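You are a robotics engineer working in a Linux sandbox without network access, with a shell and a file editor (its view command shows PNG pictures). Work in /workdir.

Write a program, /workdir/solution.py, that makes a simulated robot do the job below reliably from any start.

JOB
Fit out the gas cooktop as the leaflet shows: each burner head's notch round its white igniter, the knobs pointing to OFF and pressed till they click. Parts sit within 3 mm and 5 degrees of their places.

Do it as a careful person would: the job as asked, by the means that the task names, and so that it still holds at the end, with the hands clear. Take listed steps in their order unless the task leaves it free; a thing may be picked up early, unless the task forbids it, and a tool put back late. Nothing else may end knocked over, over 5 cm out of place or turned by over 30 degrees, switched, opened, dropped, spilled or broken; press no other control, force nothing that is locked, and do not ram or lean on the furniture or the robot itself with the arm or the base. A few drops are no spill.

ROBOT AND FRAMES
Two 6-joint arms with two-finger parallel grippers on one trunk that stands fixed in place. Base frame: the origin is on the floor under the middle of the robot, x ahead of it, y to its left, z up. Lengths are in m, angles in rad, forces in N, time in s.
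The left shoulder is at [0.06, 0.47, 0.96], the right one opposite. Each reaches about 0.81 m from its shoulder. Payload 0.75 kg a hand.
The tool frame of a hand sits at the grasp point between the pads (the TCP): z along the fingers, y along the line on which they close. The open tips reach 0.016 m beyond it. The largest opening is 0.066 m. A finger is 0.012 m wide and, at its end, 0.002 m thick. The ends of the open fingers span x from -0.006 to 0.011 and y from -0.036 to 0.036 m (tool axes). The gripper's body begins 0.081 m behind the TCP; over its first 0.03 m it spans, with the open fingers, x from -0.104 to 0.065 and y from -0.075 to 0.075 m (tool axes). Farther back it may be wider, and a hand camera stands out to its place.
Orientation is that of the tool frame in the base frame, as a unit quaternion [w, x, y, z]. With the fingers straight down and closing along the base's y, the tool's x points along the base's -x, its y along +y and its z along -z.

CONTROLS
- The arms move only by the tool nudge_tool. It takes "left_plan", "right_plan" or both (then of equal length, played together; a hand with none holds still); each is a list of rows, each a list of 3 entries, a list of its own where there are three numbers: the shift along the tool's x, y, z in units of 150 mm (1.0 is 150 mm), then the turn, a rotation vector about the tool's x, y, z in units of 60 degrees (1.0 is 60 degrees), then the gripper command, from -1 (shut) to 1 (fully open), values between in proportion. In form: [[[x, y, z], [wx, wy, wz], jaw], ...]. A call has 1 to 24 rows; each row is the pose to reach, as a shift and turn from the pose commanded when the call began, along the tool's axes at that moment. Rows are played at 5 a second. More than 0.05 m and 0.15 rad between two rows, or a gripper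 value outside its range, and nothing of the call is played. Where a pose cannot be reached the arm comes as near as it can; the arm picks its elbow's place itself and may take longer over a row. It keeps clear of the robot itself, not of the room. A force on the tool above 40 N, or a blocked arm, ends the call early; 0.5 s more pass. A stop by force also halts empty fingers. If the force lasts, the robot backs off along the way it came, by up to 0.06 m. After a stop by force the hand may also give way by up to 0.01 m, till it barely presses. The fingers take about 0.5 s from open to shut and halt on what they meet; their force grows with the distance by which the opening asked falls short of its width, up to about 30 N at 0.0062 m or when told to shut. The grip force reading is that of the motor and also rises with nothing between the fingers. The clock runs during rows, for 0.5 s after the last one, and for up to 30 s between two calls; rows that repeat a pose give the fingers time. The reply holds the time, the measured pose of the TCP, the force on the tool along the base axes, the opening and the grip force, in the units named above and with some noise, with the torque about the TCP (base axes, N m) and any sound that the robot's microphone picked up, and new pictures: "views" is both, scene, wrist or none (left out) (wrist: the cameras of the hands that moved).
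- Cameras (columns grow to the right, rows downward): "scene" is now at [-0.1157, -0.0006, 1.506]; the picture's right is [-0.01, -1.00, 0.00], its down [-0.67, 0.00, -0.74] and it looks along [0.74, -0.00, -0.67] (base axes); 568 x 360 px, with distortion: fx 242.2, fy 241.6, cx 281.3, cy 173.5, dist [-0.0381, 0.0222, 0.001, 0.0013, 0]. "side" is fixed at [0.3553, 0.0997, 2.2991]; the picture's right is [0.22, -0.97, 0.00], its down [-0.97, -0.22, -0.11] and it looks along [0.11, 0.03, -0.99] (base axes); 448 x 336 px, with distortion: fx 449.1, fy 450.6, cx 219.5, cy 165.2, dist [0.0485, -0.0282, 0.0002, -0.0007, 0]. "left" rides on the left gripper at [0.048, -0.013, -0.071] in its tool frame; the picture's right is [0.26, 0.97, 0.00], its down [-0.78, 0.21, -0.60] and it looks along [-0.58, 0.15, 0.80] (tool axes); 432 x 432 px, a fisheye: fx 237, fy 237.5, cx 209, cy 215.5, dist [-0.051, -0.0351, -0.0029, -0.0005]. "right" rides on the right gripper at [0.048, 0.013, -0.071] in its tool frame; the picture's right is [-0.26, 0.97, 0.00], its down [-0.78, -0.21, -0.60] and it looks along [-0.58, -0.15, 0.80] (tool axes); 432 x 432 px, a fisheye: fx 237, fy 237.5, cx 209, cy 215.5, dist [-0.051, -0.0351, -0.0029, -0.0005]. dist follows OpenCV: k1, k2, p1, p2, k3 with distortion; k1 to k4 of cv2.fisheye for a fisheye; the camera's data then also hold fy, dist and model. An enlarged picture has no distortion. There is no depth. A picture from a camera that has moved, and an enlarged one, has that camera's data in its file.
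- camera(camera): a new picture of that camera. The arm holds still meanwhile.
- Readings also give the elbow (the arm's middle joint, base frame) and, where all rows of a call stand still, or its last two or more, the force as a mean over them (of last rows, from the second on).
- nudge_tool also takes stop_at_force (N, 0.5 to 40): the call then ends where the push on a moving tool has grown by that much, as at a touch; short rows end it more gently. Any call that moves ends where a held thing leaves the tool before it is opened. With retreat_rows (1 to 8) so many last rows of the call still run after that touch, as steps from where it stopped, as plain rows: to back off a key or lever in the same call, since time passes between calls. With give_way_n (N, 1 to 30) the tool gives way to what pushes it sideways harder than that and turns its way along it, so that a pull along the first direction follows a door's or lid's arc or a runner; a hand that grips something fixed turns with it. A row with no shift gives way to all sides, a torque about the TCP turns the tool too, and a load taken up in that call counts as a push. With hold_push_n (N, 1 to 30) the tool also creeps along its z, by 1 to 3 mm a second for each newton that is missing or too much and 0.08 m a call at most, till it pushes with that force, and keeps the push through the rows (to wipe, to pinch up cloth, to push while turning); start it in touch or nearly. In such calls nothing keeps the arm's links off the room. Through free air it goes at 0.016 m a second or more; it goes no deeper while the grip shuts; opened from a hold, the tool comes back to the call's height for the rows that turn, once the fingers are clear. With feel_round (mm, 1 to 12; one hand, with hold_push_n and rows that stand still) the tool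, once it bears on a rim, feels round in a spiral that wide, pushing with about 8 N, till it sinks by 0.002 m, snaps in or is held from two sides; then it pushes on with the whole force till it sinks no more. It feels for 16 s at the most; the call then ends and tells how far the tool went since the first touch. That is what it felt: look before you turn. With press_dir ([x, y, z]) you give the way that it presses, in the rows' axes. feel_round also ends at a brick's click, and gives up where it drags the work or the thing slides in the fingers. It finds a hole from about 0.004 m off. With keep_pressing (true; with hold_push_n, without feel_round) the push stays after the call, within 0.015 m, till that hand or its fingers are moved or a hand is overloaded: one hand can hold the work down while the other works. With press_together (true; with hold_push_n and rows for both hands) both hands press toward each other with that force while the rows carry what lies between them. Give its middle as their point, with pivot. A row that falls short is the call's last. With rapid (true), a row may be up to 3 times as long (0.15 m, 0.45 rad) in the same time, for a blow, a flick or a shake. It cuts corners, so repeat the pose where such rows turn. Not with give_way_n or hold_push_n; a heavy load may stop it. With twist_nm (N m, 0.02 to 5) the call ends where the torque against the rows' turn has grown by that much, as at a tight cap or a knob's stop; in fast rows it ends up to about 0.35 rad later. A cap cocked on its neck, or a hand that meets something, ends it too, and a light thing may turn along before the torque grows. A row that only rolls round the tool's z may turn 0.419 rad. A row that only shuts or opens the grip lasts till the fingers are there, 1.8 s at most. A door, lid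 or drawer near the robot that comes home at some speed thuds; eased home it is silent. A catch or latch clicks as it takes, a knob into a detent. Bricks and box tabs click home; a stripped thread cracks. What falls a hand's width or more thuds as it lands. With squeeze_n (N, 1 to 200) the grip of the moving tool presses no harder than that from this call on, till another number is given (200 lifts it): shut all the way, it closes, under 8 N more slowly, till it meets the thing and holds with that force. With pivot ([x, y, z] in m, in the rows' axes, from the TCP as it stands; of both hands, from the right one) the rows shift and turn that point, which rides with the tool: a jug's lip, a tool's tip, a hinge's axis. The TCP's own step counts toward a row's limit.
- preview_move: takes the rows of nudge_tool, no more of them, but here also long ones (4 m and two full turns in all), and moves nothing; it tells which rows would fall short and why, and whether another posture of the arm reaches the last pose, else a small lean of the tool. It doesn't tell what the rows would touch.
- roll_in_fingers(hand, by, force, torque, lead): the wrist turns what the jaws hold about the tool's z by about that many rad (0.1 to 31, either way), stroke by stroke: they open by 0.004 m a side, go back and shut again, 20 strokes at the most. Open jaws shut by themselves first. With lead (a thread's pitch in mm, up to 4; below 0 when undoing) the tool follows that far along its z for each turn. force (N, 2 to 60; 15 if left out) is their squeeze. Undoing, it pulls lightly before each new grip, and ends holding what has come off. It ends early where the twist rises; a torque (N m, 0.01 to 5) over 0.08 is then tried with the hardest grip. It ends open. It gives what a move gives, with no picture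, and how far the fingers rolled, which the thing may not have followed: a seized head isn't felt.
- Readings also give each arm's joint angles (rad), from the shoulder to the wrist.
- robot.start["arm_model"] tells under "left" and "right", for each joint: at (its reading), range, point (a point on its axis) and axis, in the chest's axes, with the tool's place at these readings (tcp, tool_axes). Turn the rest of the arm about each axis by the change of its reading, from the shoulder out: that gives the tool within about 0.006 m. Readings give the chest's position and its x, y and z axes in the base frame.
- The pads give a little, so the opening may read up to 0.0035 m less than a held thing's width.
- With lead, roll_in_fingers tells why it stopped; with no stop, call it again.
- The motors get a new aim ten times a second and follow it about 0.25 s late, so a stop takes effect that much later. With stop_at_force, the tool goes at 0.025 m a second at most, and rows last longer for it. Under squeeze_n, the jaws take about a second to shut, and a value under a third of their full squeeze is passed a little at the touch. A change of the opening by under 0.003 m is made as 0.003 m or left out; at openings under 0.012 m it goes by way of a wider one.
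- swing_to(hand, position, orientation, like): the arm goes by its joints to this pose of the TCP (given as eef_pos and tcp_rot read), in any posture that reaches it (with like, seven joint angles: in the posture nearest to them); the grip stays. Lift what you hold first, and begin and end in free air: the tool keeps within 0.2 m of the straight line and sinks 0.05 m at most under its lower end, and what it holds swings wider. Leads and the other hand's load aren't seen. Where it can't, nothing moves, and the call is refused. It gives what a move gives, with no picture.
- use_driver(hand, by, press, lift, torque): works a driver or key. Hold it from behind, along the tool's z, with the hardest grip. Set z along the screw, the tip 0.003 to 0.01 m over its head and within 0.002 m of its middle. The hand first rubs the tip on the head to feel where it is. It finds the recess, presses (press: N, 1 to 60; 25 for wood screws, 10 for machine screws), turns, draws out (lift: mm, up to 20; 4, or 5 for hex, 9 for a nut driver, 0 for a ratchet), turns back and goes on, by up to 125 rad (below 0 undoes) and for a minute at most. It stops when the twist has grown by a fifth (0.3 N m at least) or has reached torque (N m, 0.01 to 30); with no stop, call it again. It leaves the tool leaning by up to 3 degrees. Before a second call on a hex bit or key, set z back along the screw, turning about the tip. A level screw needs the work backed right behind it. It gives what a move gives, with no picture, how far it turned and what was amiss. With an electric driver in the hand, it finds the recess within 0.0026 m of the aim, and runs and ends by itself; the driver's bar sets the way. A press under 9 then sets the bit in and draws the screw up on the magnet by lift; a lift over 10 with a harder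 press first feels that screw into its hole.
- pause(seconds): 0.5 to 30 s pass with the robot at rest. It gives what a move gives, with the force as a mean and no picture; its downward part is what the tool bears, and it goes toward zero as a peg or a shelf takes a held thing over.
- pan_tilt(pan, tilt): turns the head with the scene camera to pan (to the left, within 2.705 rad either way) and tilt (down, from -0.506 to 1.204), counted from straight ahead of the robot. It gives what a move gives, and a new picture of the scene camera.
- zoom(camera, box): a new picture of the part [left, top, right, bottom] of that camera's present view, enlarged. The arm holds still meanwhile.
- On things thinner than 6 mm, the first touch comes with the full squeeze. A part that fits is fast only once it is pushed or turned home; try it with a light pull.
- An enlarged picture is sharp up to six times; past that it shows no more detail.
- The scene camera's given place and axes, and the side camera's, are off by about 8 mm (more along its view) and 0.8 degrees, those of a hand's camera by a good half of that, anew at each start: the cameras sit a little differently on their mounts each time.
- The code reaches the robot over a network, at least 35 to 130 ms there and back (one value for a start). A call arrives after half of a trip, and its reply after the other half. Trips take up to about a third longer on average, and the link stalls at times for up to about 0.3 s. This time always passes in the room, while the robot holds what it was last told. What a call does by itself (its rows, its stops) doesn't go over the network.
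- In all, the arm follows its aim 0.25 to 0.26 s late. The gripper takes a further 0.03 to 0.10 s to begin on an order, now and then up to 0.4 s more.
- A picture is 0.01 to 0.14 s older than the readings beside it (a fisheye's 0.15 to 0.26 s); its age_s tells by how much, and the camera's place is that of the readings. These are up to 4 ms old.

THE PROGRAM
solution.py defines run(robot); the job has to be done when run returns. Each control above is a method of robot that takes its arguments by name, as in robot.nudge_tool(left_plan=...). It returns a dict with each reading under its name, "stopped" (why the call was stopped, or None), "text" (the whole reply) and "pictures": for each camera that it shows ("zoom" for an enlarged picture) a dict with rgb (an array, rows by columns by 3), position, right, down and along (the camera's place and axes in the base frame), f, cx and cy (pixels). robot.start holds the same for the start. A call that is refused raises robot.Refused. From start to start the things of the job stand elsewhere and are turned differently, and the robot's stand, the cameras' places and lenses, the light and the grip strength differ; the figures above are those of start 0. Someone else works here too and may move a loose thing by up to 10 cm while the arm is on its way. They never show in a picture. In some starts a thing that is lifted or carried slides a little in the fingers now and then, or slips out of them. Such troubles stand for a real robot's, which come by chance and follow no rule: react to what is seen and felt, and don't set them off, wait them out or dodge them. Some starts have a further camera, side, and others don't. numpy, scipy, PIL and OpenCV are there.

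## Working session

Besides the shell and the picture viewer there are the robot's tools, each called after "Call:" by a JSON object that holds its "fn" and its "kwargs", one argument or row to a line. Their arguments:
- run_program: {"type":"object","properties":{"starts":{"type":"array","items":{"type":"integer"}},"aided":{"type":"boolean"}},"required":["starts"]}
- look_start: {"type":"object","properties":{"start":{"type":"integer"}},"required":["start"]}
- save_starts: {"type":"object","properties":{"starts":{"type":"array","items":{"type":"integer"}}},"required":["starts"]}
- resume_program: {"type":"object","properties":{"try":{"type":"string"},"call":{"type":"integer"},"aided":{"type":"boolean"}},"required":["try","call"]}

Start 0 reads:
clock: 0.0
left_eef_pos: [0.3976, 0.2279, 1.0077]
left_tcp_rot: [-0.009, 0.002, 1.0, 0.007]
left_wrist_force: [-0.5, -0.1, -0.1]
left_moment: [0.0, 0.01, 0.0]
left_opening: 0.066
left_finger_force: 0.1
left_joint angles: [0.623, 0.213, 0.0, 1.468, 0.0, 1.482, 0.618]
left_elbow: [0.1589, 0.399, 1.241]
right_eef_pos: [0.2786, -0.0751, 1.0869]
right_tcp_rot: [-0.005, -0.004, 1.0, -0.009]
right_wrist_force: [0.5, 0.1, 0.4]
right_moment: [0.02, 0.0, 0.01]
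right_opening: 0.066
right_finger_force: 0.1
right_joint angles: [1.065, 0.367, 0.0, 0.976, 0.002, 1.82, 1.058]
right_elbow: [0.1391, -0.327, 1.2189]
chest position: [-0.0001, -0.0002, 0.9601]
chest axes: [[1.0, 0.0, 0.0], [0.0, 1.0, 0.0], [0.0, 0.0, 1.0]]
head pan, tilt: [-0.007, 0.737]
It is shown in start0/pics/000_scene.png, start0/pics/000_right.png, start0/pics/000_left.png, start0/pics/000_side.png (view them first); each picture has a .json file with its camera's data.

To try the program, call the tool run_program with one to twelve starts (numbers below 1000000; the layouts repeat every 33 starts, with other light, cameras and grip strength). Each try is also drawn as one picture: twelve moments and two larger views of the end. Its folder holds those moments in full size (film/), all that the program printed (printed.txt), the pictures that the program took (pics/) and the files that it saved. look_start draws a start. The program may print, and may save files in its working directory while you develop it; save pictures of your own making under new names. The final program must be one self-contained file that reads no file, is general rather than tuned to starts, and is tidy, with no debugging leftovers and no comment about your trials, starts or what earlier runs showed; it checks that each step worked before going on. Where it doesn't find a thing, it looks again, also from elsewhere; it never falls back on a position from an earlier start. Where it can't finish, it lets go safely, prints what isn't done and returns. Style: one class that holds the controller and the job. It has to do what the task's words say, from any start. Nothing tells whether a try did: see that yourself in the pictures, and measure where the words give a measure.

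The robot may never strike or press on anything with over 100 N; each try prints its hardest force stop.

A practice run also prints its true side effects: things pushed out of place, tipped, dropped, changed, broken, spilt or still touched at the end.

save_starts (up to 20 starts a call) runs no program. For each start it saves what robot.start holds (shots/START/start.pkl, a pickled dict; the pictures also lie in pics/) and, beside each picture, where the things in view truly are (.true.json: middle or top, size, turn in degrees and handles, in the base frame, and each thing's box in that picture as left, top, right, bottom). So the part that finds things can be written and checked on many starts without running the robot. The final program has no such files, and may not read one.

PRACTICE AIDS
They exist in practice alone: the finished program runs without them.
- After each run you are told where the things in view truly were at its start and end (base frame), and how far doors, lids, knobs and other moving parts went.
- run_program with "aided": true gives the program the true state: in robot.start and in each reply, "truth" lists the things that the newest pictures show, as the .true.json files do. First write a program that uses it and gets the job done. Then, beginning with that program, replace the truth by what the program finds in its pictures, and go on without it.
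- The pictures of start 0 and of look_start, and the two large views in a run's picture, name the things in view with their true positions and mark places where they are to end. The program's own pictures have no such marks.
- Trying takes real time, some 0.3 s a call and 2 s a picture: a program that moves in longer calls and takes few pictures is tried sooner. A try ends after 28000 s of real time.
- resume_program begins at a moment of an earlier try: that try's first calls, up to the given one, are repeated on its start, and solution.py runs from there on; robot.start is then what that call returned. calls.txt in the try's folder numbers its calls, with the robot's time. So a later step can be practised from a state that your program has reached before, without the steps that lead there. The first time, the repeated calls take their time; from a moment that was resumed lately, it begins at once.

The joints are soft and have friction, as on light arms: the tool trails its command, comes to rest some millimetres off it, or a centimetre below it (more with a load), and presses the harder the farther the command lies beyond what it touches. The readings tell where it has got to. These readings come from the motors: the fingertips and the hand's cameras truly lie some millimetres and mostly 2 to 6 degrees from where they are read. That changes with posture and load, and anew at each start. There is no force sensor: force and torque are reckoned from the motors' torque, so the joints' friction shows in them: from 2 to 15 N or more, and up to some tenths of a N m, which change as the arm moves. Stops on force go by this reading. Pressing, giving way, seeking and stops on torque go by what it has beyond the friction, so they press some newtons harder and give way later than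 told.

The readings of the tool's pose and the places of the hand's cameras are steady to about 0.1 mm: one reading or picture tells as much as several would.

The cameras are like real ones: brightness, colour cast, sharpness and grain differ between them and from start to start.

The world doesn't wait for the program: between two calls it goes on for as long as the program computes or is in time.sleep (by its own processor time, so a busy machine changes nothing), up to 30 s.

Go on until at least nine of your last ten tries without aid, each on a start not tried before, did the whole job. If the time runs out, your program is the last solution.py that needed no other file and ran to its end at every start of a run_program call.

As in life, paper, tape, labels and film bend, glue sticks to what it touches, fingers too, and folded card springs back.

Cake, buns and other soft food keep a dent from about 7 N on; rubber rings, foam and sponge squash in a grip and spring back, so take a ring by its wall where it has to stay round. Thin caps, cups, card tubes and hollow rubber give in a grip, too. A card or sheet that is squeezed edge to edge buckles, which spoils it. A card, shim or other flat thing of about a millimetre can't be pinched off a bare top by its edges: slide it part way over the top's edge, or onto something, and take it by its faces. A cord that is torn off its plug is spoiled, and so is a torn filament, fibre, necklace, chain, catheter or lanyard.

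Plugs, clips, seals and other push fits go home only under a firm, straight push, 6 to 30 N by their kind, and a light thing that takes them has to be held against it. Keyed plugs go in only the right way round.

```bash
cd /workdir; ls -laR . | head -60; for f in start0/pics/*.json; do echo $f; cat $f; echo; done; nproc; free -g; python3 -c "import cv2, numpy, scipy; print(cv2.__version__, numpy.__version__, scipy.__version__)"
```

```text
.:
total 16
drwxr-xr-x  4 agent agent 4096 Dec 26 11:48 .
drwxr-xr-x 22 root  root  4096 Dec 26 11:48 ..
drwxr-xr-x  2 agent agent 4096 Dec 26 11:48 pics
drwxr-xr-x  3 agent agent 4096 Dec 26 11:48 start0

./pics:
total 8
drwxr-xr-x 2 agent agent 4096 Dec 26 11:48 .
drwxr-xr-x 4 agent agent 4096 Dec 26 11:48 ..

./start0:
total 12
drwxr-xr-x 3 agent agent 4096 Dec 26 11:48 .
drwxr-xr-x 4 agent agent 4096 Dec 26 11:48 ..
drwxr-xr-x 2 agent agent 4096 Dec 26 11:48 pics

./start0/pics:
total 1088
drwxr-xr-x 2 agent agent   4096 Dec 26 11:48 .
drwxr-xr-x 3 agent agent   4096 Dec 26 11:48 ..
-rw-r--r-- 1 agent agent    274 Jan  1  1970 000_left.json
-rw-r--r-- 1 agent agent 276392 Jan  1  1970 000_left.png
-rw-r--r-- 1 agent agent    279 Jan  1  1970 000_right.json
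-rw-r--r-- 1 agent agent 243518 Jan  1  1970 000_right.png
-rw-r--r-- 1 agent agent    272 Jan  1  1970 000_scene.json
-rw-r--r-- 1 agent agent 288101 Jan  1  1970 000_scene.png
-rw-r--r-- 1 agent agent    277 Jan  1  1970 000_side.json
-rw-r--r-- 1 agent agent 270898 Jan  1  1970 000_side.png
start0/pics/000_left.json
{"position": [0.351, 0.2152, 1.0792], "right": [-0.2533, 0.9673, 0.0168], "down": [0.7853, 0.1954, 0.5875], "along": [0.565, 0.1619, -0.8091], "f": 237.0, "cx": 209.0, "cy": 215.5, "fy": 237.5, "dist": [-0.051, -0.0351, -0.0029, -0.0005], "model": "fisheye", "age_s": 0.192}
start0/pics/000_right.json
{"position": [0.2311, -0.0625, 1.1577], "right": [0.2489, 0.9683, -0.0202], "down": [0.7825, -0.1887, 0.5933], "along": [0.5707, -0.1634, -0.8047], "f": 237.0, "cx": 209.0, "cy": 215.5, "fy": 237.5, "dist": [-0.051, -0.0351, -0.0029, -0.0005], "model": "fisheye", "age_s": 0.211}
start0/pics/000_scene.json
{"position": [-0.1157, -0.0006, 1.506], "right": [-0.0065, -1.0, 0.0], "down": [-0.6715, 0.0043, -0.741], "along": [0.741, -0.0048, -0.6715], "f": 242.2, "cx": 281.3, "cy": 173.5, "fy": 241.6, "dist": [-0.0381, 0.0222, 0.001, 0.0013, 0], "model": "radial", "age_s": 0.043}
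start0/pics/000_side.json
{"position": [0.3553, 0.0997, 2.2991], "right": [0.2246, -0.9744, 0.0], "down": [-0.9681, -0.2232, -0.1135], "along": [0.1106, 0.0255, -0.9935], "f": 449.1, "cx": 219.5, "cy": 165.2, "fy": 450.6, "dist": [0.0485, -0.0282, 0.0002, -0.0007, 0], "model": "radial", "age_s": 0.115}
2
               total        used        free      shared  buff/cache   available
Mem:               3           0           3           0           0           3
Swap:              0           0           0
4.12.0 2.3.5 1.16.1
```

View /workdir/start0/pics/000_scene.png

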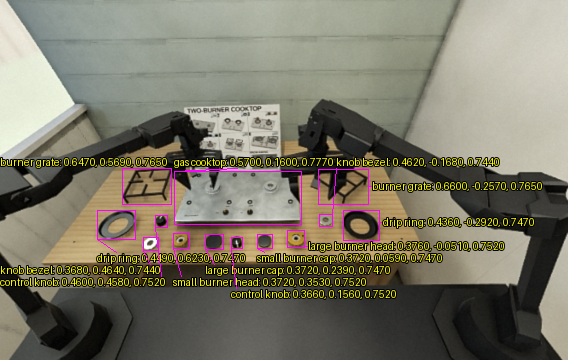

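View /workdir/start0/pics/000_right.png

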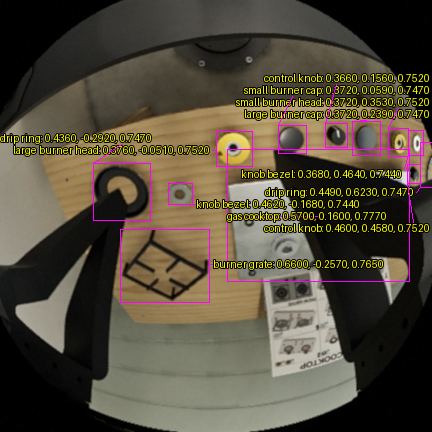

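View /workdir/start0/pics/000_left.png

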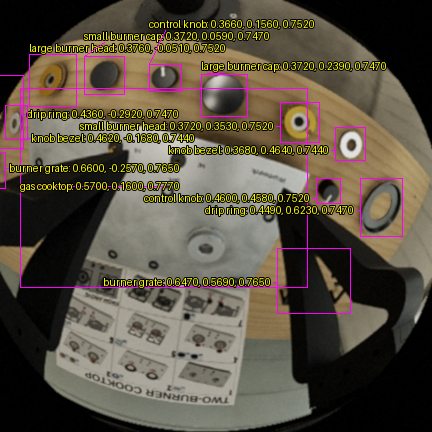

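View /workdir/start0/pics/000_side.png

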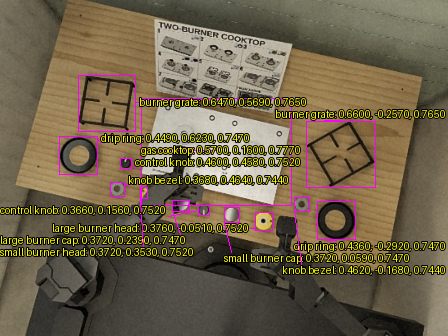

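Call:
{"fn": "save_starts", "kwargs": {
  "starts": [0,1,2,3,4,5,6,7,8,9,10,11,12,13,14,15,16,17,18,19]
}}

```text
shots/0: start.pkl, pics/000_scene.true.json, pics/000_right.true.json, pics/000_left.true.json, pics/000_side.true.json
shots/1: start.pkl, pics/000_scene.true.json, pics/000_right.true.json, pics/000_left.true.json, pics/000_side.true.json
shots/2: start.pkl, pics/000_scene.true.json, pics/000_right.true.json, pics/000_left.true.json, pics/000_side.true.json
shots/3: start.pkl, pics/000_scene.true.json, pics/000_right.true.json, pics/000_left.true.json, pics/000_side.true.json
shots/4: start.pkl, pics/000_scene.true.json, pics/000_right.true.json, pics/000_left.true.json, pics/000_side.true.json
shots/5: start.pkl, pics/000_scene.true.json, pics/000_right.true.json, pics/000_left.true.json, pics/000_side.true.json
shots/6: start.pkl, pics/000_scene.true.json, pics/000_right.true.json, pics/000_left.true.json, pics/000_side.true.json
shots/7: start.pkl, pics/000_scene.true.json, pics/000_right.true.json, pics/000_left.true.json, pics/000_side.true.json
shots/8: start.pkl, pics/000_scene.true.json, pics/000_right.true.json, pics/000_left.true.json, pics/000_side.true.json
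shots/9: start.pkl, pics/000_scene.true.json, pics/000_right.true.json, pics/000_left.true.json, pics/000_side.true.json
shots/10: start.pkl, pics/000_scene.true.json, pics/000_right.true.json, pics/000_left.true.json, pics/000_side.true.json
shots/11: start.pkl, pics/000_scene.true.json, pics/000_right.true.json, pics/000_left.true.json, pics/000_side.true.json
shots/12: start.pkl, pics/000_scene.true.json, pics/000_right.true.json, pics/000_left.true.json, pics/000_side.true.json
shots/13: start.pkl, pics/000_scene.true.json, pics/000_right.true.json, pics/000_left.true.json, pics/000_side.true.json
shots/14: start.pkl, pics/000_scene.true.json, pics/000_right.true.json, pics/000_left.true.json, pics/000_side.true.json
shots/15: start.pkl, pics/000_scene.true.json, pics/000_right.true.json, pics/000_left.true.json, pics/000_side.true.json
shots/16: start.pkl, pics/000_scene.true.json, pics/000_right.true.json, pics/000_left.true.json, pics/000_side.true.json
shots/17: start.pkl, pics/000_scene.true.json, pics/000_right.true.json, pics/000_left.true.json, pics/000_side.true.json
shots/18: start.pkl, pics/000_scene.true.json, pics/000_right.true.json, pics/000_left.true.json, pics/000_side.true.json
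shots/19: start.pkl, pics/000_scene.true.json, pics/000_right.true.json, pics/000_left.true.json, pics/000_side.true.json
```

```bash
cd /workdir; cat > solution.py <<'EOF'
import numpy as np
from PIL import Image
def run(robot):
    s = robot.start
    for k,v in s.items():
        if k not in ('pictures',):
            print(k, ':', v)
    for k,p in s['pictures'].items():
        print(k, {a:b for a,b in p.items() if a!='rgb'})
    r = robot.zoom(camera='scene', box=[175,95,295,175])
    print(r['text'])
    print({a:b for a,b in r['pictures']['zoom'].items() if a!='rgb'}, r['pictures']['zoom']['rgb'].shape)
    r = robot.zoom(camera='side', box=[150,10,300,120])
    r = robot.zoom(camera='left', box=[50,255,250,415])
    r = robot.zoom(camera='scene', box=[165,160,315,260])
    print(dir(robot))
EOF
```

```text
(no output)
```

Call:
{"fn": "run_program", "kwargs": {
  "starts": [0],
  "aided": true
}}

```text
start 0: the program ran to its end; ended at 0 s after 4 calls; force stops 0; side effects: none; picture: runs/002_start0/film.png
truly, at the start (base frame, m): gas cooktop middle [0.57, 0.16, 0.777], turned -90.0 degrees; drip ring middle [0.449, 0.623, 0.747], turned -31.0 degrees; large burner head middle [0.376, -0.051, 0.752], turned 12.0 degrees; large burner cap middle [0.372, 0.239, 0.747], turned -180.0 degrees; burner grate middle [0.647, 0.569, 0.765], turned -84.0 degrees; knob bezel middle [0.368, 0.464, 0.744], turned -73.0 degrees; drip ring middle [0.436, -0.292, 0.747], turned 1.0 degrees; small burner head middle [0.372, 0.353, 0.752], turned 156.0 degrees; small burner cap middle [0.372, 0.059, 0.747], turned -93.0 degrees; burner grate middle [0.66, -0.257, 0.765], turned 43.0 degrees; knob bezel middle [0.462, -0.168, 0.744], turned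 -98.0 degrees; control knob middle [0.46, 0.458, 0.752], turned -98.0 degrees; control knob middle [0.366, 0.156, 0.752], turned 108.0 degrees
truly, at the end (base frame, m): gas cooktop middle [0.57, 0.16, 0.777], turned -90.0 degrees; drip ring middle [0.449, 0.623, 0.747], turned -31.0 degrees; large burner head middle [0.376, -0.051, 0.752], turned 12.0 degrees; large burner cap middle [0.372, 0.239, 0.747], turned -180.0 degrees; burner grate middle [0.647, 0.569, 0.765], turned -84.0 degrees; knob bezel middle [0.368, 0.464, 0.744], turned -73.0 degrees; drip ring middle [0.436, -0.292, 0.747], turned 1.0 degrees; small burner head middle [0.372, 0.353, 0.752], turned 156.0 degrees; small burner cap middle [0.372, 0.059, 0.747], turned -93.0 degrees; burner grate middle [0.66, -0.257, 0.765], turned 43.0 degrees; knob bezel middle [0.462, -0.168, 0.744], turned -98.0 degrees; control knob middle [0.46, 0.458, 0.752], turned -98.0 degrees; control knob middle [0.366, 0.156, 0.752], turned 108.0 degrees
.3266], [0.2796, -0.0736, 0.2219]], 'axis': [[0.0, 0.0, 1.0], [-0.8746, 0.4849, 0.0], [0.0, 0.0, 0.0], [-0.8746, 0.4849, 0.0], [0.4723, 0.8518, 0.2264], [-0.8747, 0.4846, 0.0014], [-0.0116, -0.0179, -0.9998]], 'slides': [False, False, False, False, False, False, False], 'tcp': [0.2786, -0.0753, 0.1269], 'tool_axes': [[-0.9999, -0.0063, 0.0109], [-0.0065, 0.9998, -0.0178], [-0.0108, -0.0179, -0.9998]]}}
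scene {'position': array([-1.157e-01, -6.000e-04,  1.506e+00]), 'right': array([-0.0065, -1.    ,  0.    ]), 'down': array([-0.6715,  0.0043, -0.741 ]), 'along': array([ 0.741 , -0.0048, -0.6715]), 'f': 242.2, 'cx': 281.3, 'cy': 173.5, 'fy': 241.6, 'dist': array([-0.0381,  0.0222,  0.001 ,  0.0013,  0.    ]), 'model': 'radial', 'age_s': 0.043}
right {'position': array([ 0.2311, -0.0625,  1.1577]), 'right': array([ 0.2489,  0.9683, -0.0202]), 'down': array([ 0.7825, -0.1887,  0.5933]), 'along': array([ 0.5707, -0.1634, -0.8047]), 'f': 237.0, 'cx': 209.0, 'cy': 215.5, 'fy': 237.5, 'dist': array([-0.051 , -0.0351, -0.0029, -0.0005]), 'model': 'fisheye', 'age_s': 0.211}
left {'position': array([0.351 , 0.2152, 1.0792]), 'right': array([-0.2533,  0.9673,  0.0168]), 'down': array([0.7853, 0.1954, 0.5875]), 'along': array([ 0.565 ,  0.1619, -0.8091]), 'f': 237.0, 'cx': 209.0, 'cy': 215.5, 'fy': 237.5, 'dist': array([-0.051 , -0.0351, -0.0029, -0.0005]), 'model': 'fisheye', 'age_s': 0.192}
side {'position': array([0.3553, 0.0997, 2.2991]), 'right': array([ 0.2246, -0.9744,  0.    ]), 'down': array([-0.9681, -0.2232, -0.1135]), 'along': array([ 0.1106,  0.0255, -0.9935]), 'f': 449.1, 'cx': 219.5, 'cy': 165.2, 'fy': 450.6, 'dist': array([ 0.0485, -0.0282,  0.0002, -0.0007,  0.    ]), 'model': 'radial', 'age_s': 0.115}
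4.40 times; it has an f, cx and cy of its own
{'position': array([-1.157e-01, -6.000e-04,  1.506e+00]), 'right': array([-0.0065, -1.    ,  0.    ]), 'down': array([-0.6715,  0.0043, -0.741 ]), 'along': array([ 0.741 , -0.0048, -0.6715]), 'f': 1065.9, 'cx': 490.5, 'cy': 350.5, 'age_s': 0.036} (357, 568, 3)
['Refused', '__class__', '__delattr__', '__dict__', '__dir__', '__doc__', '__eq__', '__firstlineno__', '__format__', '__ge__', '__getattr__', '__getattribute__', '__getstate__', '__gt__', '__hash__', '__init__', '__init_subclass__', '__le__', '__lt__', '__module__', '__ne__', '__new__', '__reduce__', '__reduce_ex__', '__repr__', '__setattr__', '__sizeof__', '__static_attributes__', '__str__', '__subclasshook__', '__weakref__', '_answer', '_n', 'start']
```

```bash
cd /workdir; ls -R runs | head -50; cat runs/002_start0/printed.txt | cut -c1-3000; cat runs/002_start0/calls.txt; cat shots/0/pics/000_scene.true.json
```

```text
runs:
002_start0

runs/002_start0:
calls.txt
film
film.png
pics
printed.txt
solution.py

runs/002_start0/film:
00_0s.png
01_0s.png
02_0s.png
03_0s.png
04_0s.png
05_0s.png
06_0s.png
07_0s.png
08_0s.png
09_0s.png
10_0s.png
11_0s.png

runs/002_start0/pics:
000_left.json
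000_left.png
000_right.json
000_right.png
000_scene.json
000_scene.png
000_side.json
000_side.png
001_zoom.json
001_zoom.png
002_zoom.json
002_zoom.png
003_zoom.json
003_zoom.png
004_zoom.json
004_zoom.png
stopped : None
text : clock: 0.0
left_eef_pos: [0.3976, 0.2279, 1.0077]
left_tcp_rot: [-0.009, 0.002, 1.0, 0.007]
left_wrist_force: [-0.5, -0.1, -0.1]
left_moment: [0.0, 0.01, 0.0]
left_opening: 0.066
left_finger_force: 0.1
left_joint angles: [0.623, 0.213, 0.0, 1.468, 0.0, 1.482, 0.618]
left_elbow: [0.1589, 0.399, 1.241]
right_eef_pos: [0.2786, -0.0751, 1.0869]
right_tcp_rot: [-0.005, -0.004, 1.0, -0.009]
right_wrist_force: [0.5, 0.1, 0.4]
right_moment: [0.02, 0.0, 0.01]
right_opening: 0.066
right_finger_force: 0.1
right_joint angles: [1.065, 0.367, 0.0, 0.976, 0.002, 1.82, 1.058]
right_elbow: [0.1391, -0.327, 1.2189]
chest position: [-0.0001, -0.0002, 0.9601]
chest axes: [[1.0, 0.0, 0.0], [0.0, 1.0, 0.0], [0.0, 0.0, 1.0]]
head pan, tilt: [-0.007, 0.737]
clock : 0.0
left_eef_pos : [0.3976, 0.2279, 1.0077]
left_tcp_rot : [-0.009, 0.002, 1.0, 0.007]
left_wrist_force : [-0.5, -0.1, -0.1]
left_moment : [0.0, 0.01, 0.0]
left_opening : 0.066
left_finger_force : 0.1
left_joint angles : [0.623, 0.213, 0.0, 1.468, 0.0, 1.482, 0.618]
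left_elbow : [0.1589, 0.399, 1.241]
right_eef_pos : [0.2786, -0.0751, 1.0869]
right_tcp_rot : [-0.005, -0.004, 1.0, -0.009]
right_wrist_force : [0.5, 0.1, 0.4]
right_moment : [0.02, 0.0, 0.01]
right_opening : 0.066
right_finger_force : 0.1
right_joint angles : [1.065, 0.367, 0.0, 0.976, 0.002, 1.82, 1.058]
right_elbow : [0.1391, -0.327, 1.2189]
chest position : [-0.0001, -0.0002, 0.9601]
chest axes : [[1.0, 0.0, 0.0], [0.0, 1.0, 0.0], [0.0, 0.0, 1.0]]
head pan, tilt : [-0.007, 0.737]
truth : [{'name': 'gas cooktop', 'centre': [0.57, 0.16, 0.777], 'size': [0.46, 0.27, 0.074], 'yaw': -90.0, 'tilt': 0, 'foot_top_z': [0.74, 0.813]}, {'name': 'drip ring', 'centre': [0.449, 0.623, 0.747], 'size': [0.128, 0.128, 0.014], 'yaw': -31.0, 'tilt': 0, 'foot_top_z': [0.74, 0.754]}, {'name': 'large burner head', 'centre': [0.376, -0.051, 0.752], 'size': [0.059, 0.059, 0.024], 'yaw': 12.0, 'tilt': 0, 'foot_top_z': [0.74, 0.764]}, {'name': 'large burner cap', 'centre': [0.372, 0.239, 0.747], 'size': [0.06, 0.06, 0.014], 'yaw': -180.0, 'tilt': 0, 'foot_top_z': [0.74, 0.754]}, {'name': 'burner grate', 'centre': [0.647, 0.569, 0.765], 'size': [0.165, 0.165, 0.051], 'yaw': -84.0, 'tilt': 0, 'foot_top_z': [0.74, 0.791]}, {'name': 'knob bezel', 'centre': [0.368, 0.464, 0.744], 'size': [0.046, 0.046, 0.008], 'yaw': -73.0, 'tilt': 0, 'foot_top_z': [0.74, 0.748]}, {'name': 'drip ring', 'centre': [0.436, -0.292, 0.747], 'size': [0.128, 0.128, 0.014], 'yaw': 1.0, 'tilt': 0, 'foot_top_z': [0.74, 0.754]}, {'name': 'small burner head', 'centre': [0.372, 0.353, 0.752], 'size': [0.049, 0.049, 0.024], 'yaw': 156.0, 'tilt': 0, 'foot_top_z': [0.74, 0.764]}, {'name': 'small burner cap', 'centre': [0.372, 0.059, 0.747], 'size': [0.05, 0.05, 0.014], 'yaw': -93.0, 'tilt': 0, 'foot_top_z': [0.74, 0.754]}, {'name':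 'burner grate', 'centre': [0.66, -0.257, 0.765], 'size': [0.165, 0.165, 0.051], 'yaw': 43.0, 'tilt': 0, 'foot_top_z': [0.74, 0.791]}, {'name': 'knob bezel', 'centre': [0.462, -0.168, 0.744], 'size': [0.046, 0.046, 0.008], 'yaw': -98.0, 'tilt': 0, 'foot_top_z': [0.74, 0.748]}, {'name': 'control knob', 'centre': [0.46, 0.458, 0.752], 'size': [0.036, 0.036, 0.025], 'yaw': -98.0, 'tilt': 0, 'foot_top_z': [0.74, 0.765]}, {'name': 'control knob', 'centre': [0.366, 0.156, 0.752], 'size': [0.036, 0.036, 0.025], 'yaw': 108.0, 'tilt': 0, 'foot_top_z': [0.74, 0.765]}]
arm_model : {'left': {'at': [0.62238, 0.2131, 0.0, 1.46835, -0.0007, 1.48248, 0.61802], 'range': [[-3.05433, 3.05433], [-1.81514, 1.22173], [0.0, 0.0], [0.03491, 3.10669], [-3.05433, 3.05433], [-1.8326, 2.19911], [-3.05433, 3.05433]], 'point': [[0.06, 0.47, -0.048], [0.06, 0.47, 0.0], [0.06, 0.47, 0.0], [0.1588, 0.3991, 0.2806], [0.3203, 0.2832, 0.2585], [0.4011, 0.2253, 0.2475], [0.3992, 0.2267, 0.1428]], 'axis': [[0.0, 0.0, -1.0], [0.5829, 0.8125, 0.0], [0.0, 0.0, 0.0], [0.5829, 0.8125, 0.0], [-0.8076, 0.5794, 0.1104], [0.583, 0.8125, 0.0007], [0.0177, -0.0136, 0.9998]], 'slides': [False, False, False, False, False, False, False], 'tcp': [0.3976, 0.228, 0.0478], 'tool_axes': [[-0.9999, 0.0034, 0.017], [0.0037, 0.9999, 0.0136], [-0.017, 0.0136, -0.9998]]}, 'right': {'at': [1.06448, 0.36704, 0.0, 0.97546, 0.0014, 1.82055, 1.05767], 'range': [[-3.05433, 3.05433], [-1.81514, 1.22173], [0.0, 0.0], [0.03491, 3.10669], [-3.05433, 3.05433], [-1.8326, 2.19911], [-3.05433, 3.05433]], 'point': [[0.06, -0.47, -0.0481], [0.06, -0.47, 0.0], [0.06, -0.47, 0.0], [0.1392, -0.3272, 0.2587], [0.2336, -0.1569, 0.3039], [0.2809, -0.0717, 0.3266], [0.2796, -0.0736, 0.2219]], 'axis': [[0.0, 0.0, 1.0], [-0.8746, 0.4849, 0.0], [0.0, 0.0, 0.0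], [-0.8746, 0.4849, 0.0], [0.4723, 0.8518, 0.2264], [-0.8747, 0.4846, 0.0014], [-0.0116, -0.0179, -0.9998]], 'slides': [False, False, False, False, False, False, False], 'tcp': [0.2786, -0.0753, 0.1269], 'tool_axes': [[-0.9999, -0.0063, 0.0109], [-0.0065, 0.9998, -0.0178], [-0.0108, -0.0179, -0.9998]]}}
scene {'position': array([-1.157e-01, -6.000e-04,  1.506e+00]), 'right': array([-0.0065, -1.    ,  0.    ]), 'down': array([-0.6715,  0.0043, -0.741 ]), 'along': array([ 0.741 , -0.0048, -0.6715]), 'f': 242.2, 'cx': 281.3, 'cy': 173.5, 'fy': 241.6, 'dist': array([-0.0381,  0.0222,  0.001 ,  0.0013,  0.    ]), 'model': 'radial', 'age_s': 0.043}
right {'position': array([ 0.2311, -0.0625,  1.1577]), 'right': array([ 0.2489,  0.9683, -0.0202]), 'down': array([ 0.7825, -0.1887,  0.5933]), 'along': array([ 0.5707, -0.1634, -0.8047]), 'f': 237.0, 'cx': 209.0, 'cy': 215.5, 'fy': 237.5, 'dist': array([-0.051 , -0.0351, -0.0029, -0.0005]), 'model': 'fisheye', 'age_s': 0.211}
left {'position': array([0.351 , 0.2152, 1.0792]), 'right': array([-0.2533,  0.9673,  0.0168]), 'down': array([0.7853, 0.1954, 0.5875]), 'along': array([ 0.565 ,  0.1619, -0.8091]), 'f': 237.0, 'cx': 209.0, 'cy': 215.5, 'fy': 237.5, 'dist': array([-0.051 , -0.0351, -0.0029, -0.0005]), 'model': 'fisheye', 'age_s': 0.192}
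side {'position': array([0.3553, 0.0997, 2.2991]), 'right': array([ 0.2246, -0.9744,  0.    ]), 'down': array([-0.9681, -0.2232, -0.1135]), 'along': array([ 0.1106,  0.0255, -0.9935]), 'f': 449.1, 'cx': 219.5, 'cy': 165.2, 'fy': 450.6, 'dist': array([ 0.0485, -0.0282,  0.0002, -0.0007,  0.    ]), 'model': 'radial', 'age_s': 0.115}
4.40 times; it has an f, cx and cy of its own
{'position': array([-1.157e-01, -6.000e-04,  1.506e+00]), 'right': array([-0.0065, -1.    ,  0.    ]), 'down': array([-0.6715,  0.0043, -0.741 ]), 'along': array([ 0.741 , -0.0048, -0.6715]), 'f': 1065.9, 'cx': 490.5, 'cy': 350.5, 'age_s': 0.036} (357, 568, 3)
['Refused', '__class__', '__delattr__', '__dict__', '__dir__', '__doc__', '__eq__', '__firstlineno__', '__format__', '__ge__', '__getattr__', '__getattribute__', '__getstate__', '__gt__', '__hash__', '__init__', '__init_subclass__', '__le__', '__lt__', '__module__', '__ne__', '__new__', '__reduce__', '__reduce_ex__', '__repr__', '__setattr__', '__sizeof__', '__static_attributes__', '__str__', '__subclasshook__', '__weakref__', '_answer', '_n', 'start']
1 0.1 s zoom
2 0.1 s zoom
3 0.2 s zoom
4 0.3 s zoom
{"time_s": 0.0, "things": [{"name": "gas cooktop", "centre": [0.57, 0.16, 0.777], "size": [0.46, 0.27, 0.074], "yaw": -90.0, "tilt": 0, "foot_top_z": [0.74, 0.813], "box": [174, 171, 301, 224]}, {"name": "drip ring", "centre": [0.449, 0.623, 0.747], "size": [0.128, 0.128, 0.014], "yaw": -31.0, "tilt": 0, "foot_top_z": [0.74, 0.754], "box": [97, 210, 135, 239]}, {"name": "large burner head", "centre": [0.376, -0.051, 0.752], "size": [0.059, 0.059, 0.024], "yaw": 12.0, "tilt": 0, "foot_top_z": [0.74, 0.764], "box": [287, 230, 304, 247]}, {"name": "large burner cap", "centre": [0.372, 0.239, 0.747], "size": [0.06, 0.06, 0.014], "yaw": -180.0, "tilt":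 0, "foot_top_z": [0.74, 0.754], "box": [205, 234, 223, 249]}, {"name": "burner grate", "centre": [0.647, 0.569, 0.765], "size": [0.165, 0.165, 0.051], "yaw": -84.0, "tilt": 0, "foot_top_z": [0.74, 0.791], "box": [122, 168, 171, 204]}, {"name": "knob bezel", "centre": [0.368, 0.464, 0.744], "size": [0.046, 0.046, 0.008], "yaw": -73.0, "tilt": 0, "foot_top_z": [0.74, 0.748], "box": [143, 237, 158, 250]}, {"name": "drip ring", "centre": [0.436, -0.292, 0.747], "size": [0.128, 0.128, 0.014], "yaw": 1.0, "tilt": 0, "foot_top_z": [0.74, 0.754], "box": [343, 210, 379, 240]}, {"name": "small burner head", "centre": [0.372, 0.353, 0.752], "size": [0.049, 0.049, 0.024], "yaw": 156.0, "tilt": 0, "foot_top_z": [0.74, 0.764], "box": [173, 233, 189, 248]}, {"name": "small burner cap", "centre": [0.372, 0.059, 0.747], "size": [0.05, 0.05, 0.014], "yaw": -93.0, "tilt": 0, "foot_top_z": [0.74, 0.754], "box": [257, 234, 272, 248]}, {"name": "burner grate", "centre": [0.66, -0.257, 0.765], "size": [0.165, 0.165, 0.051], "yaw": 43.0, "tilt": 0, "foot_top_z": [0.74, 0.791], "box": [318, 169, 368, 204]}, {"name": "knob bezel", "centre": [0.462, -0.168, 0.744], "size": [0.046, 0.046, 0.008], "yaw": -98.0, "tilt": 0, "foot_top_z": [0.74, 0.748], "box": [319, 214, 332, 226]}, {"name": "control knob", "centre": [0.46, 0.458, 0.752], "size": [0.036, 0.036, 0.025], "yaw": -98.0, "tilt": 0, "foot_top_z": [0.74, 0.765], "box": [155, 215, 167, 227]}, {"name": "control knob", "centre": [0.366, 0.156, 0.752], "size": [0.036, 0.036, 0.025], "yaw": 108.0, "tilt": 0, "foot_top_z": [0.74, 0.765], "box": [231, 237, 242, 248]}]}
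```

View /workdir/runs/002_start0/pics/001_zoom.png

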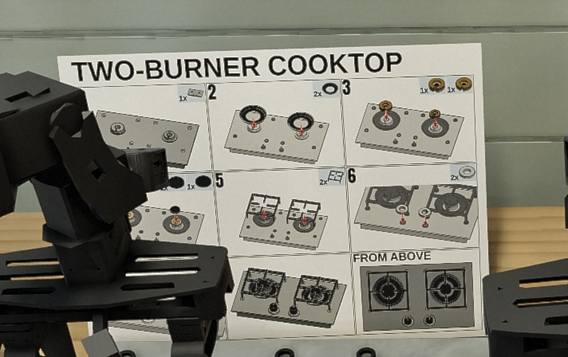

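View /workdir/runs/002_start0/pics/002_zoom.png

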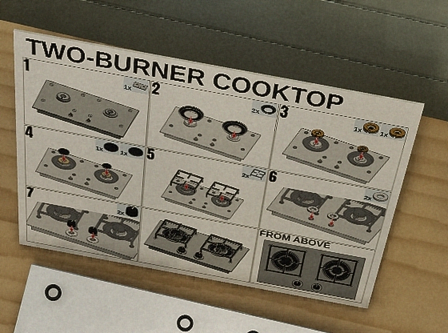

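View /workdir/runs/002_start0/pics/003_zoom.png

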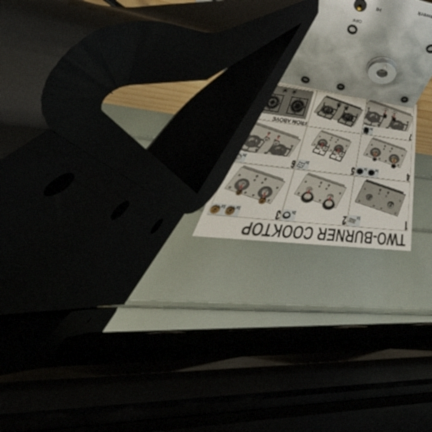

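View /workdir/runs/002_start0/film.png

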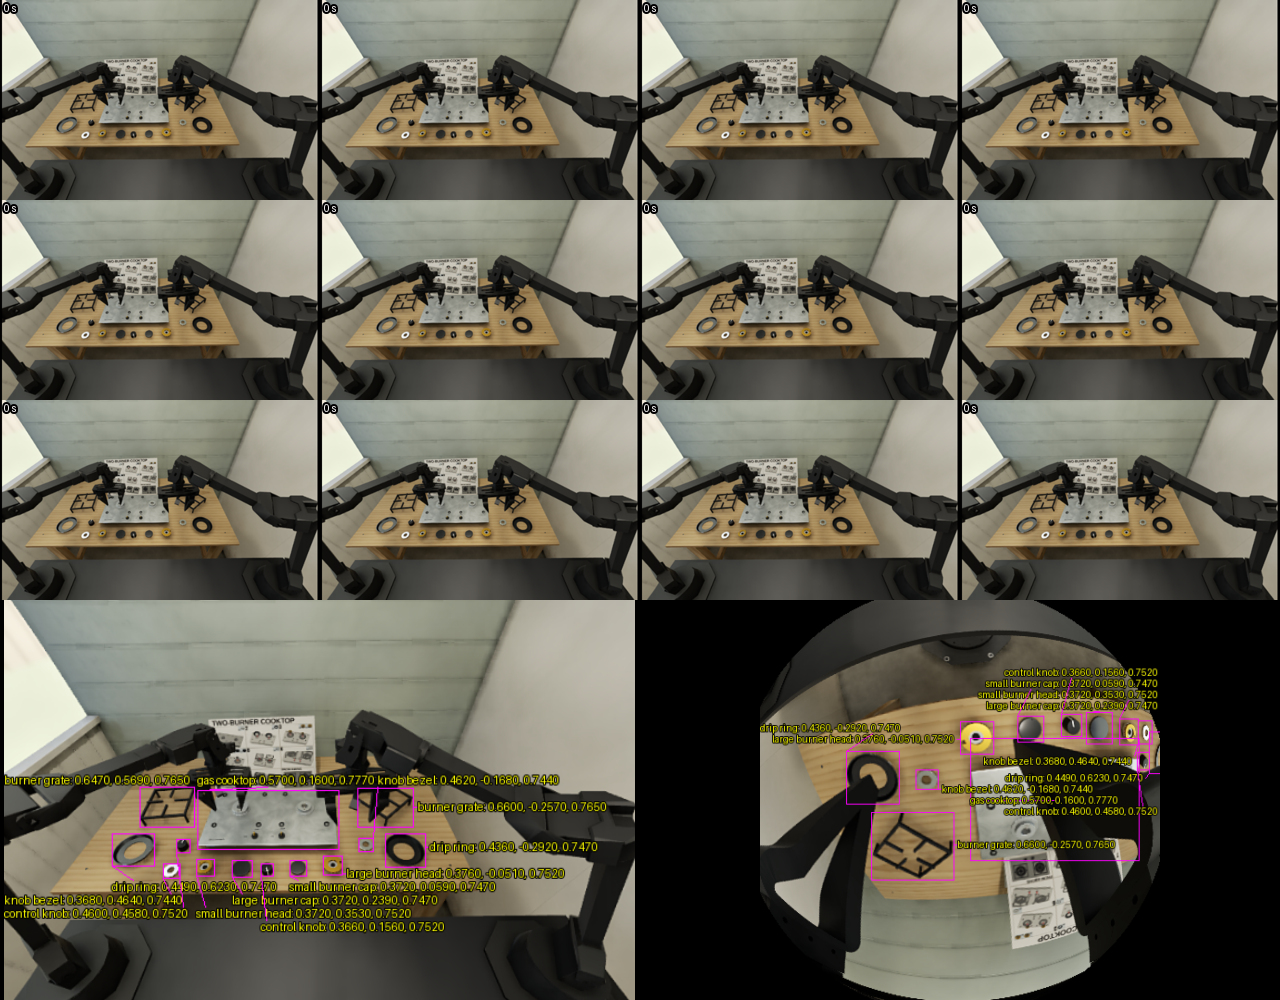

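```bash
cd /workdir; cat > lay.py <<'EOF'
import pickle, json, glob, numpy as np
for s in range(20):
    st = pickle.load(open(f'shots/{s}/start.pkl','rb'))
    th = {}
    for f in glob.glob(f'shots/{s}/pics/*.true.json'):
        for t in json.load(open(f))['things']:
            th[(t['name'],tuple(t['centre']))]=t
    print('---',s, list(st['pictures'].keys()), 'L',st['left_eef_pos'],'R',st['right_eef_pos'], st['head pan, tilt'] if 'head pan, tilt' in st else None, st['chest position'])
    if s<6:
      for k,t in sorted(th.items()):
        print('   ',t['name'],t['centre'],t['size'],t['yaw'],t['tilt'],t['foot_top_z'])
    else:
      print('   ', [(t['name'][:12],t['centre'],t['yaw']) for k,t in sorted(th.items()) if t['name'] in('gas cooktop',)], len(th), set(k[0] for k in th)-{'gas cooktop','drip ring','large burner head','small burner head','large burner cap','small burner cap','burner grate','knob bezel','control knob'})
EOF
python3 lay.py
python3 - <<'EOF'
from PIL import Image
W=Image.new('RGB',(568*3,360*4))
for i in range(12):
    W.paste(Image.open(f'/workdir/shots/{i+1}/pics/000_scene.png'),((i%3)*568,(i//3)*360))
W.save('/workdir/pics/m.png')
EOF
```

```text
--- 0 ['scene', 'right', 'left', 'side'] L [0.3976, 0.2279, 1.0077] R [0.2786, -0.0751, 1.0869] [-0.007, 0.737] [-0.0001, -0.0002, 0.9601]
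    burner grate [0.647, 0.569, 0.765] [0.165, 0.165, 0.051] -84.0 0 [0.74, 0.791]
    burner grate [0.66, -0.257, 0.765] [0.165, 0.165, 0.051] 43.0 0 [0.74, 0.791]
    control knob [0.366, 0.156, 0.752] [0.036, 0.036, 0.025] 108.0 0 [0.74, 0.765]
    control knob [0.46, 0.458, 0.752] [0.036, 0.036, 0.025] -98.0 0 [0.74, 0.765]
    drip ring [0.436, -0.292, 0.747] [0.128, 0.128, 0.014] 1.0 0 [0.74, 0.754]
    drip ring [0.449, 0.623, 0.747] [0.128, 0.128, 0.014] -31.0 0 [0.74, 0.754]
    gas cooktop [0.57, 0.16, 0.777] [0.46, 0.27, 0.074] -90.0 0 [0.74, 0.813]
    knob bezel [0.368, 0.464, 0.744] [0.046, 0.046, 0.008] -73.0 0 [0.74, 0.748]
    knob bezel [0.462, -0.168, 0.744] [0.046, 0.046, 0.008] -98.0 0 [0.74, 0.748]
    large burner cap [0.372, 0.239, 0.747] [0.06, 0.06, 0.014] -180.0 0 [0.74, 0.754]
    large burner head [0.376, -0.051, 0.752] [0.059, 0.059, 0.024] 12.0 0 [0.74, 0.764]
    small burner cap [0.372, 0.059, 0.747] [0.05, 0.05, 0.014] -93.0 0 [0.74, 0.754]
    small burner head [0.372, 0.353, 0.752] [0.049, 0.049, 0.024] 156.0 0 [0.74, 0.764]
--- 1 ['scene', 'right', 'left', 'side'] L [0.3058, 0.1793, 1.0899] R [0.3377, -0.0992, 1.0173] [0.101, 0.934] [0.0, 0.0, 0.9599]
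    burner grate [0.601, 0.572, 0.765] [0.165, 0.165, 0.051] 3.0 0 [0.74, 0.791]
    burner grate [0.688, -0.158, 0.765] [0.165, 0.165, 0.051] 19.0 0 [0.74, 0.791]
    control knob [0.356, 0.18, 0.752] [0.036, 0.036, 0.025] -29.0 0 [0.74, 0.765]
    control knob [0.363, 0.248, 0.752] [0.036, 0.036, 0.025] -8.0 0 [0.74, 0.765]
    drip ring [0.368, 0.68, 0.747] [0.128, 0.128, 0.014] 33.0 0 [0.74, 0.754]
    drip ring [0.493, -0.246, 0.747] [0.128, 0.128, 0.014] -80.0 0 [0.74, 0.754]
    gas cooktop [0.584, 0.212, 0.777] [0.46, 0.27, 0.074] -95.0 0 [0.74, 0.813]
    knob bezel [0.426, -0.115, 0.744] [0.046, 0.046, 0.008] -64.0 0 [0.74, 0.748]
    knob bezel [0.46, 0.526, 0.744] [0.046, 0.046, 0.008] 73.0 0 [0.74, 0.748]
    large burner cap [0.375, 0.322, 0.747] [0.06, 0.06, 0.014] -90.0 0 [0.74, 0.754]
    large burner head [0.377, 0.02, 0.752] [0.059, 0.059, 0.024] 89.0 0 [0.74, 0.764]
    small burner cap [0.368, 0.109, 0.747] [0.05, 0.05, 0.014] -16.0 0 [0.74, 0.754]
    small burner head [0.36, 0.407, 0.752] [0.049, 0.049, 0.024] 42.0 0 [0.74, 0.764]
--- 2 ['scene', 'right', 'left', 'side'] L [0.299, 0.1903, 1.0886] R [0.3369, -0.1025, 1.031] [0.363, 0.984] [-0.0001, 0.0002, 0.96]
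    burner grate [0.574, -0.254, 0.765] [0.165, 0.165, 0.051] 129.0 0 [0.74, 0.791]
    burner grate [0.68, 0.662, 0.765] [0.165, 0.165, 0.051] -132.0 0 [0.74, 0.791]
    control knob [0.302, 0.24, 0.752] [0.036, 0.036, 0.025] 172.0 0 [0.74, 0.765]
    control knob [0.308, 0.171, 0.752] [0.036, 0.036, 0.025] 20.0 0 [0.74, 0.765]
    drip ring [0.354, -0.276, 0.747] [0.128, 0.128, 0.014] 122.0 0 [0.74, 0.754]
    drip ring [0.391, 0.666, 0.747] [0.128, 0.128, 0.014] -55.0 0 [0.74, 0.754]
    gas cooktop [0.536, 0.203, 0.777] [0.46, 0.27, 0.074] -88.0 0 [0.74, 0.813]
    knob bezel [0.303, -0.04, 0.744] [0.046, 0.046, 0.008] -103.0 0 [0.74, 0.748]
    knob bezel [0.489, 0.512, 0.744] [0.046, 0.046, 0.008] -149.0 0 [0.74, 0.748]
    large burner cap [0.342, 0.319, 0.747] [0.06, 0.06, 0.014] -87.0 0 [0.74, 0.754]
    large burner head [0.335, 0.089, 0.752] [0.059, 0.059, 0.024] -7.0 0 [0.74, 0.764]
    small burner cap [0.286, -0.146, 0.747] [0.05, 0.05, 0.014] -82.0 0 [0.74, 0.754]
    small burner head [0.329, 0.425, 0.752] [0.049, 0.049, 0.024] 90.0 0 [0.74, 0.764]
--- 3 ['scene', 'right', 'left', 'side'] L [0.3233, 0.1439, 1.0079] R [0.3295, -0.1269, 1.0177] [0.075, 0.791] [0.0002, 0.0001, 0.9599]
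    burner grate [0.633, -0.241, 0.765] [0.165, 0.165, 0.051] 99.0 0 [0.74, 0.791]
    burner grate [0.726, 0.505, 0.765] [0.165, 0.165, 0.051] 152.0 0 [0.74, 0.791]
    control knob [0.348, 0.121, 0.752] [0.036, 0.036, 0.025] 160.0 0 [0.74, 0.765]
    control knob [0.356, 0.196, 0.752] [0.036, 0.036, 0.025] 151.0 0 [0.74, 0.765]
    drip ring [0.412, -0.272, 0.747] [0.128, 0.128, 0.014] -134.0 0 [0.74, 0.754]
    drip ring [0.455, 0.604, 0.747] [0.128, 0.128, 0.014] -22.0 0 [0.74, 0.754]
    gas cooktop [0.58, 0.128, 0.777] [0.46, 0.27, 0.074] -98.0 0 [0.74, 0.813]
    knob bezel [0.346, -0.106, 0.744] [0.046, 0.046, 0.008] 20.0 0 [0.74, 0.748]
    knob bezel [0.454, 0.458, 0.744] [0.046, 0.046, 0.008] -67.0 0 [0.74, 0.748]
    large burner cap [0.356, 0.294, 0.747] [0.06, 0.06, 0.014] -60.0 0 [0.74, 0.754]
    large burner head [0.356, -0.025, 0.752] [0.059, 0.059, 0.024] 176.0 0 [0.74, 0.764]
    small burner cap [0.375, 0.048, 0.747] [0.05, 0.05, 0.014] -90.0 0 [0.74, 0.754]
    small burner head [0.332, 0.449, 0.752] [0.049, 0.049, 0.024] -102.0 0 [0.74, 0.764]
--- 4 ['scene', 'right', 'left', 'side'] L [0.3855, 0.1598, 0.9666] R [0.3347, -0.1119, 1.0045] [0.136, 0.888] [0.0001, -0.0, 0.96]
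    burner grate [0.67, 0.581, 0.765] [0.165, 0.165, 0.051] 79.0 0 [0.74, 0.791]
    burner grate [0.684, -0.255, 0.765] [0.165, 0.165, 0.051] -112.0 0 [0.74, 0.791]
    control knob [0.346, 0.116, 0.752] [0.036, 0.036, 0.025] 99.0 0 [0.74, 0.765]
    control knob [0.377, 0.179, 0.752] [0.036, 0.036, 0.025] -4.0 0 [0.74, 0.765]
    drip ring [0.44, -0.309, 0.747] [0.128, 0.128, 0.014] 35.0 0 [0.74, 0.754]
    drip ring [0.448, 0.655, 0.747] [0.128, 0.128, 0.014] -23.0 0 [0.74, 0.754]
    gas cooktop [0.583, 0.192, 0.777] [0.46, 0.27, 0.074] 91.0 0 [0.74, 0.813]
    knob bezel [0.329, 0.518, 0.744] [0.046, 0.046, 0.008] -84.0 0 [0.74, 0.748]
    knob bezel [0.417, -0.117, 0.744] [0.046, 0.046, 0.008] 110.0 0 [0.74, 0.748]
    large burner cap [0.375, 0.272, 0.747] [0.06, 0.06, 0.014] -90.0 0 [0.74, 0.754]
    large burner head [0.362, -0.035, 0.752] [0.059, 0.059, 0.024] -76.0 0 [0.74, 0.764]
    small burner cap [0.375, 0.048, 0.747] [0.05, 0.05, 0.014] -90.0 0 [0.74, 0.754]
    small burner head [0.357, 0.364, 0.752] [0.049, 0.049, 0.024] 140.0 0 [0.74, 0.764]
--- 5 ['scene', 'right', 'left', 'side'] L [0.3662, 0.1998, 0.9906] R [0.3195, -0.1514, 1.0645] [0.267, 0.822] [0.0001, 0.0002, 0.9599]
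    burner grate [0.662, 0.58, 0.765] [0.165, 0.165, 0.051] -43.0 0 [0.74, 0.791]
    burner grate [0.747, -0.295, 0.765] [0.165, 0.165, 0.051] -93.0 0 [0.74, 0.791]
    control knob [0.406, 0.022, 0.752] [0.036, 0.036, 0.025] 57.0 0 [0.74, 0.765]
    control knob [0.423, 0.114, 0.752] [0.036, 0.036, 0.025] 95.0 0 [0.74, 0.765]
    drip ring [0.45, 0.546, 0.747] [0.128, 0.128, 0.014] -96.0 0 [0.74, 0.754]
    drip ring [0.489, -0.351, 0.747] [0.128, 0.128, 0.014] -30.0 0 [0.74, 0.754]
    gas cooktop [0.645, 0.111, 0.777] [0.46, 0.27, 0.074] -93.0 0 [0.74, 0.813]
    knob bezel [0.414, -0.191, 0.744] [0.046, 0.046, 0.008] -86.0 0 [0.74, 0.748]
    knob bezel [0.445, 0.4, 0.744] [0.046, 0.046, 0.008] -121.0 0 [0.74, 0.748]
    large burner cap [0.436, 0.298, 0.747] [0.06, 0.06, 0.014] -85.0 0 [0.74, 0.754]
    large burner head [0.406, -0.096, 0.752] [0.059, 0.059, 0.024] 14.0 0 [0.74, 0.764]
    small burner cap [0.509, -0.203, 0.747] [0.05, 0.05, 0.014] -69.0 0 [0.74, 0.754]
    small burner head [0.572, 0.414, 0.752] [0.049, 0.049, 0.024] -85.0 0 [0.74, 0.764]
--- 6 ['scene', 'right', 'left', 'side'] L [0.303, 0.1848, 1.0939] R [0.3375, -0.1011, 0.9936] [0.339, 0.845] [-0.0, 0.0002, 0.9599]
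    [('gas cooktop', [0.545, 0.265, 0.777], -89.0)] 13 set()
--- 7 ['scene', 'right', 'left', 'side'] L [0.3814, 0.1686, 0.9661] R [0.2645, -0.1164, 1.07] [0.159, 0.894] [-0.0001, 0.0002, 0.9601]
    [('gas cooktop', [0.581, 0.202, 0.777], -87.0)] 13 set()
--- 8 ['scene', 'right', 'left', 'side'] L [0.4041, 0.2852, 1.0475] R [0.28, -0.0706, 1.0497] [0.323, 1.112] [0.0001, -0.0001, 0.9598]
    [('gas cooktop', [0.553, 0.192, 0.777], -91.0)] 13 set()
--- 9 ['scene', 'right', 'left', 'side'] L [0.3746, 0.3027, 1.0128] R [0.2867, -0.024, 1.0432] [0.227, 0.808] [0.0001, -0.0002, 0.96]
    [('gas cooktop', [0.533, 0.256, 0.777], -93.0)] 13 set()
--- 10 ['scene', 'right', 'left', 'side'] L [0.3258, 0.1373, 1.0354] R [0.2733, -0.0937, 1.0755] [0.374, 0.972] [0.0001, -0.0002, 0.9601]
    [('gas cooktop', [0.568, 0.165, 0.777], -91.0)] 13 set()
--- 11 ['scene', 'right', 'left', 'side'] L [0.332, 0.1218, 1.0041] R [0.3181, -0.1543, 1.0504] [0.003, 0.932] [-0.0002, -0.0001, 0.96]
    [('gas cooktop', [0.58, 0.134, 0.777], -86.0)] 13 set()
--- 12 ['scene', 'right', 'left', 'side'] L [0.3292, 0.1288, 1.0086] R [0.2773, -0.0799, 1.0522] [-0.096, 0.834] [0.0001, -0.0001, 0.9601]
    [('gas cooktop', [0.592, 0.201, 0.777], -88.0)] 13 set()
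--- 13 ['scene', 'right', 'left', 'side'] L [0.3125, 0.1668, 1.0746] R [0.3238, -0.1396, 0.9947] [0.356, 0.997] [0.0002, 0.0001, 0.96]
    [('gas cooktop', [0.566, 0.153, 0.777], -90.0)] 13 set()
--- 14 ['scene', 'right', 'left', 'side'] L [0.3534, 0.2241, 1.06] R [0.3424, -0.0818, 0.9884] [0.159, 1.038] [0.0001, 0.0003, 0.9601]
    [('gas cooktop', [0.62, 0.21, 0.777], -90.0)] 13 set()
--- 15 ['scene', 'right', 'left', 'side'] L [0.3278, 0.1332, 1.0112] R [0.322, -0.1456, 1.0365] [0.267, 0.801] [-0.0001, -0.0, 0.96]
    [('gas cooktop', [0.587, 0.202, 0.777], -94.0)] 13 set()
--- 16 ['scene', 'right', 'left', 'side'] L [0.3376, 0.1047, 1.0375] R [0.3852, -0.1581, 0.9674] [0.206, 0.846] [0.0002, 0.0001, 0.96]
    [('gas cooktop', [0.632, 0.104, 0.777], 96.0)] 13 set()
--- 17 ['scene', 'right', 'left', 'side'] L [0.3236, 0.1427, 0.9995] R [0.33, -0.1248, 1.0073] [-0.021, 0.963] [0.0, 0.0, 0.9601]
    [('gas cooktop', [0.623, 0.103, 0.777], -90.0)] 13 set()
--- 18 ['scene', 'right', 'left', 'side'] L [0.3113, 0.1689, 1.0577] R [0.3332, -0.1152, 1.0393] [0.124, 1.035] [0.0, -0.0, 0.96]
    [('gas cooktop', [0.601, 0.121, 0.777], -90.0)] 13 set()
--- 19 ['scene', 'right', 'left', 'side'] L [0.3273, 0.1337, 1.0165] R [0.3239, -0.14, 1.0203] [0.265, 0.923] [0.0001, -0.0001, 0.96]
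    [('gas cooktop', [0.603, 0.177, 0.777], -88.0)] 13 set()
```

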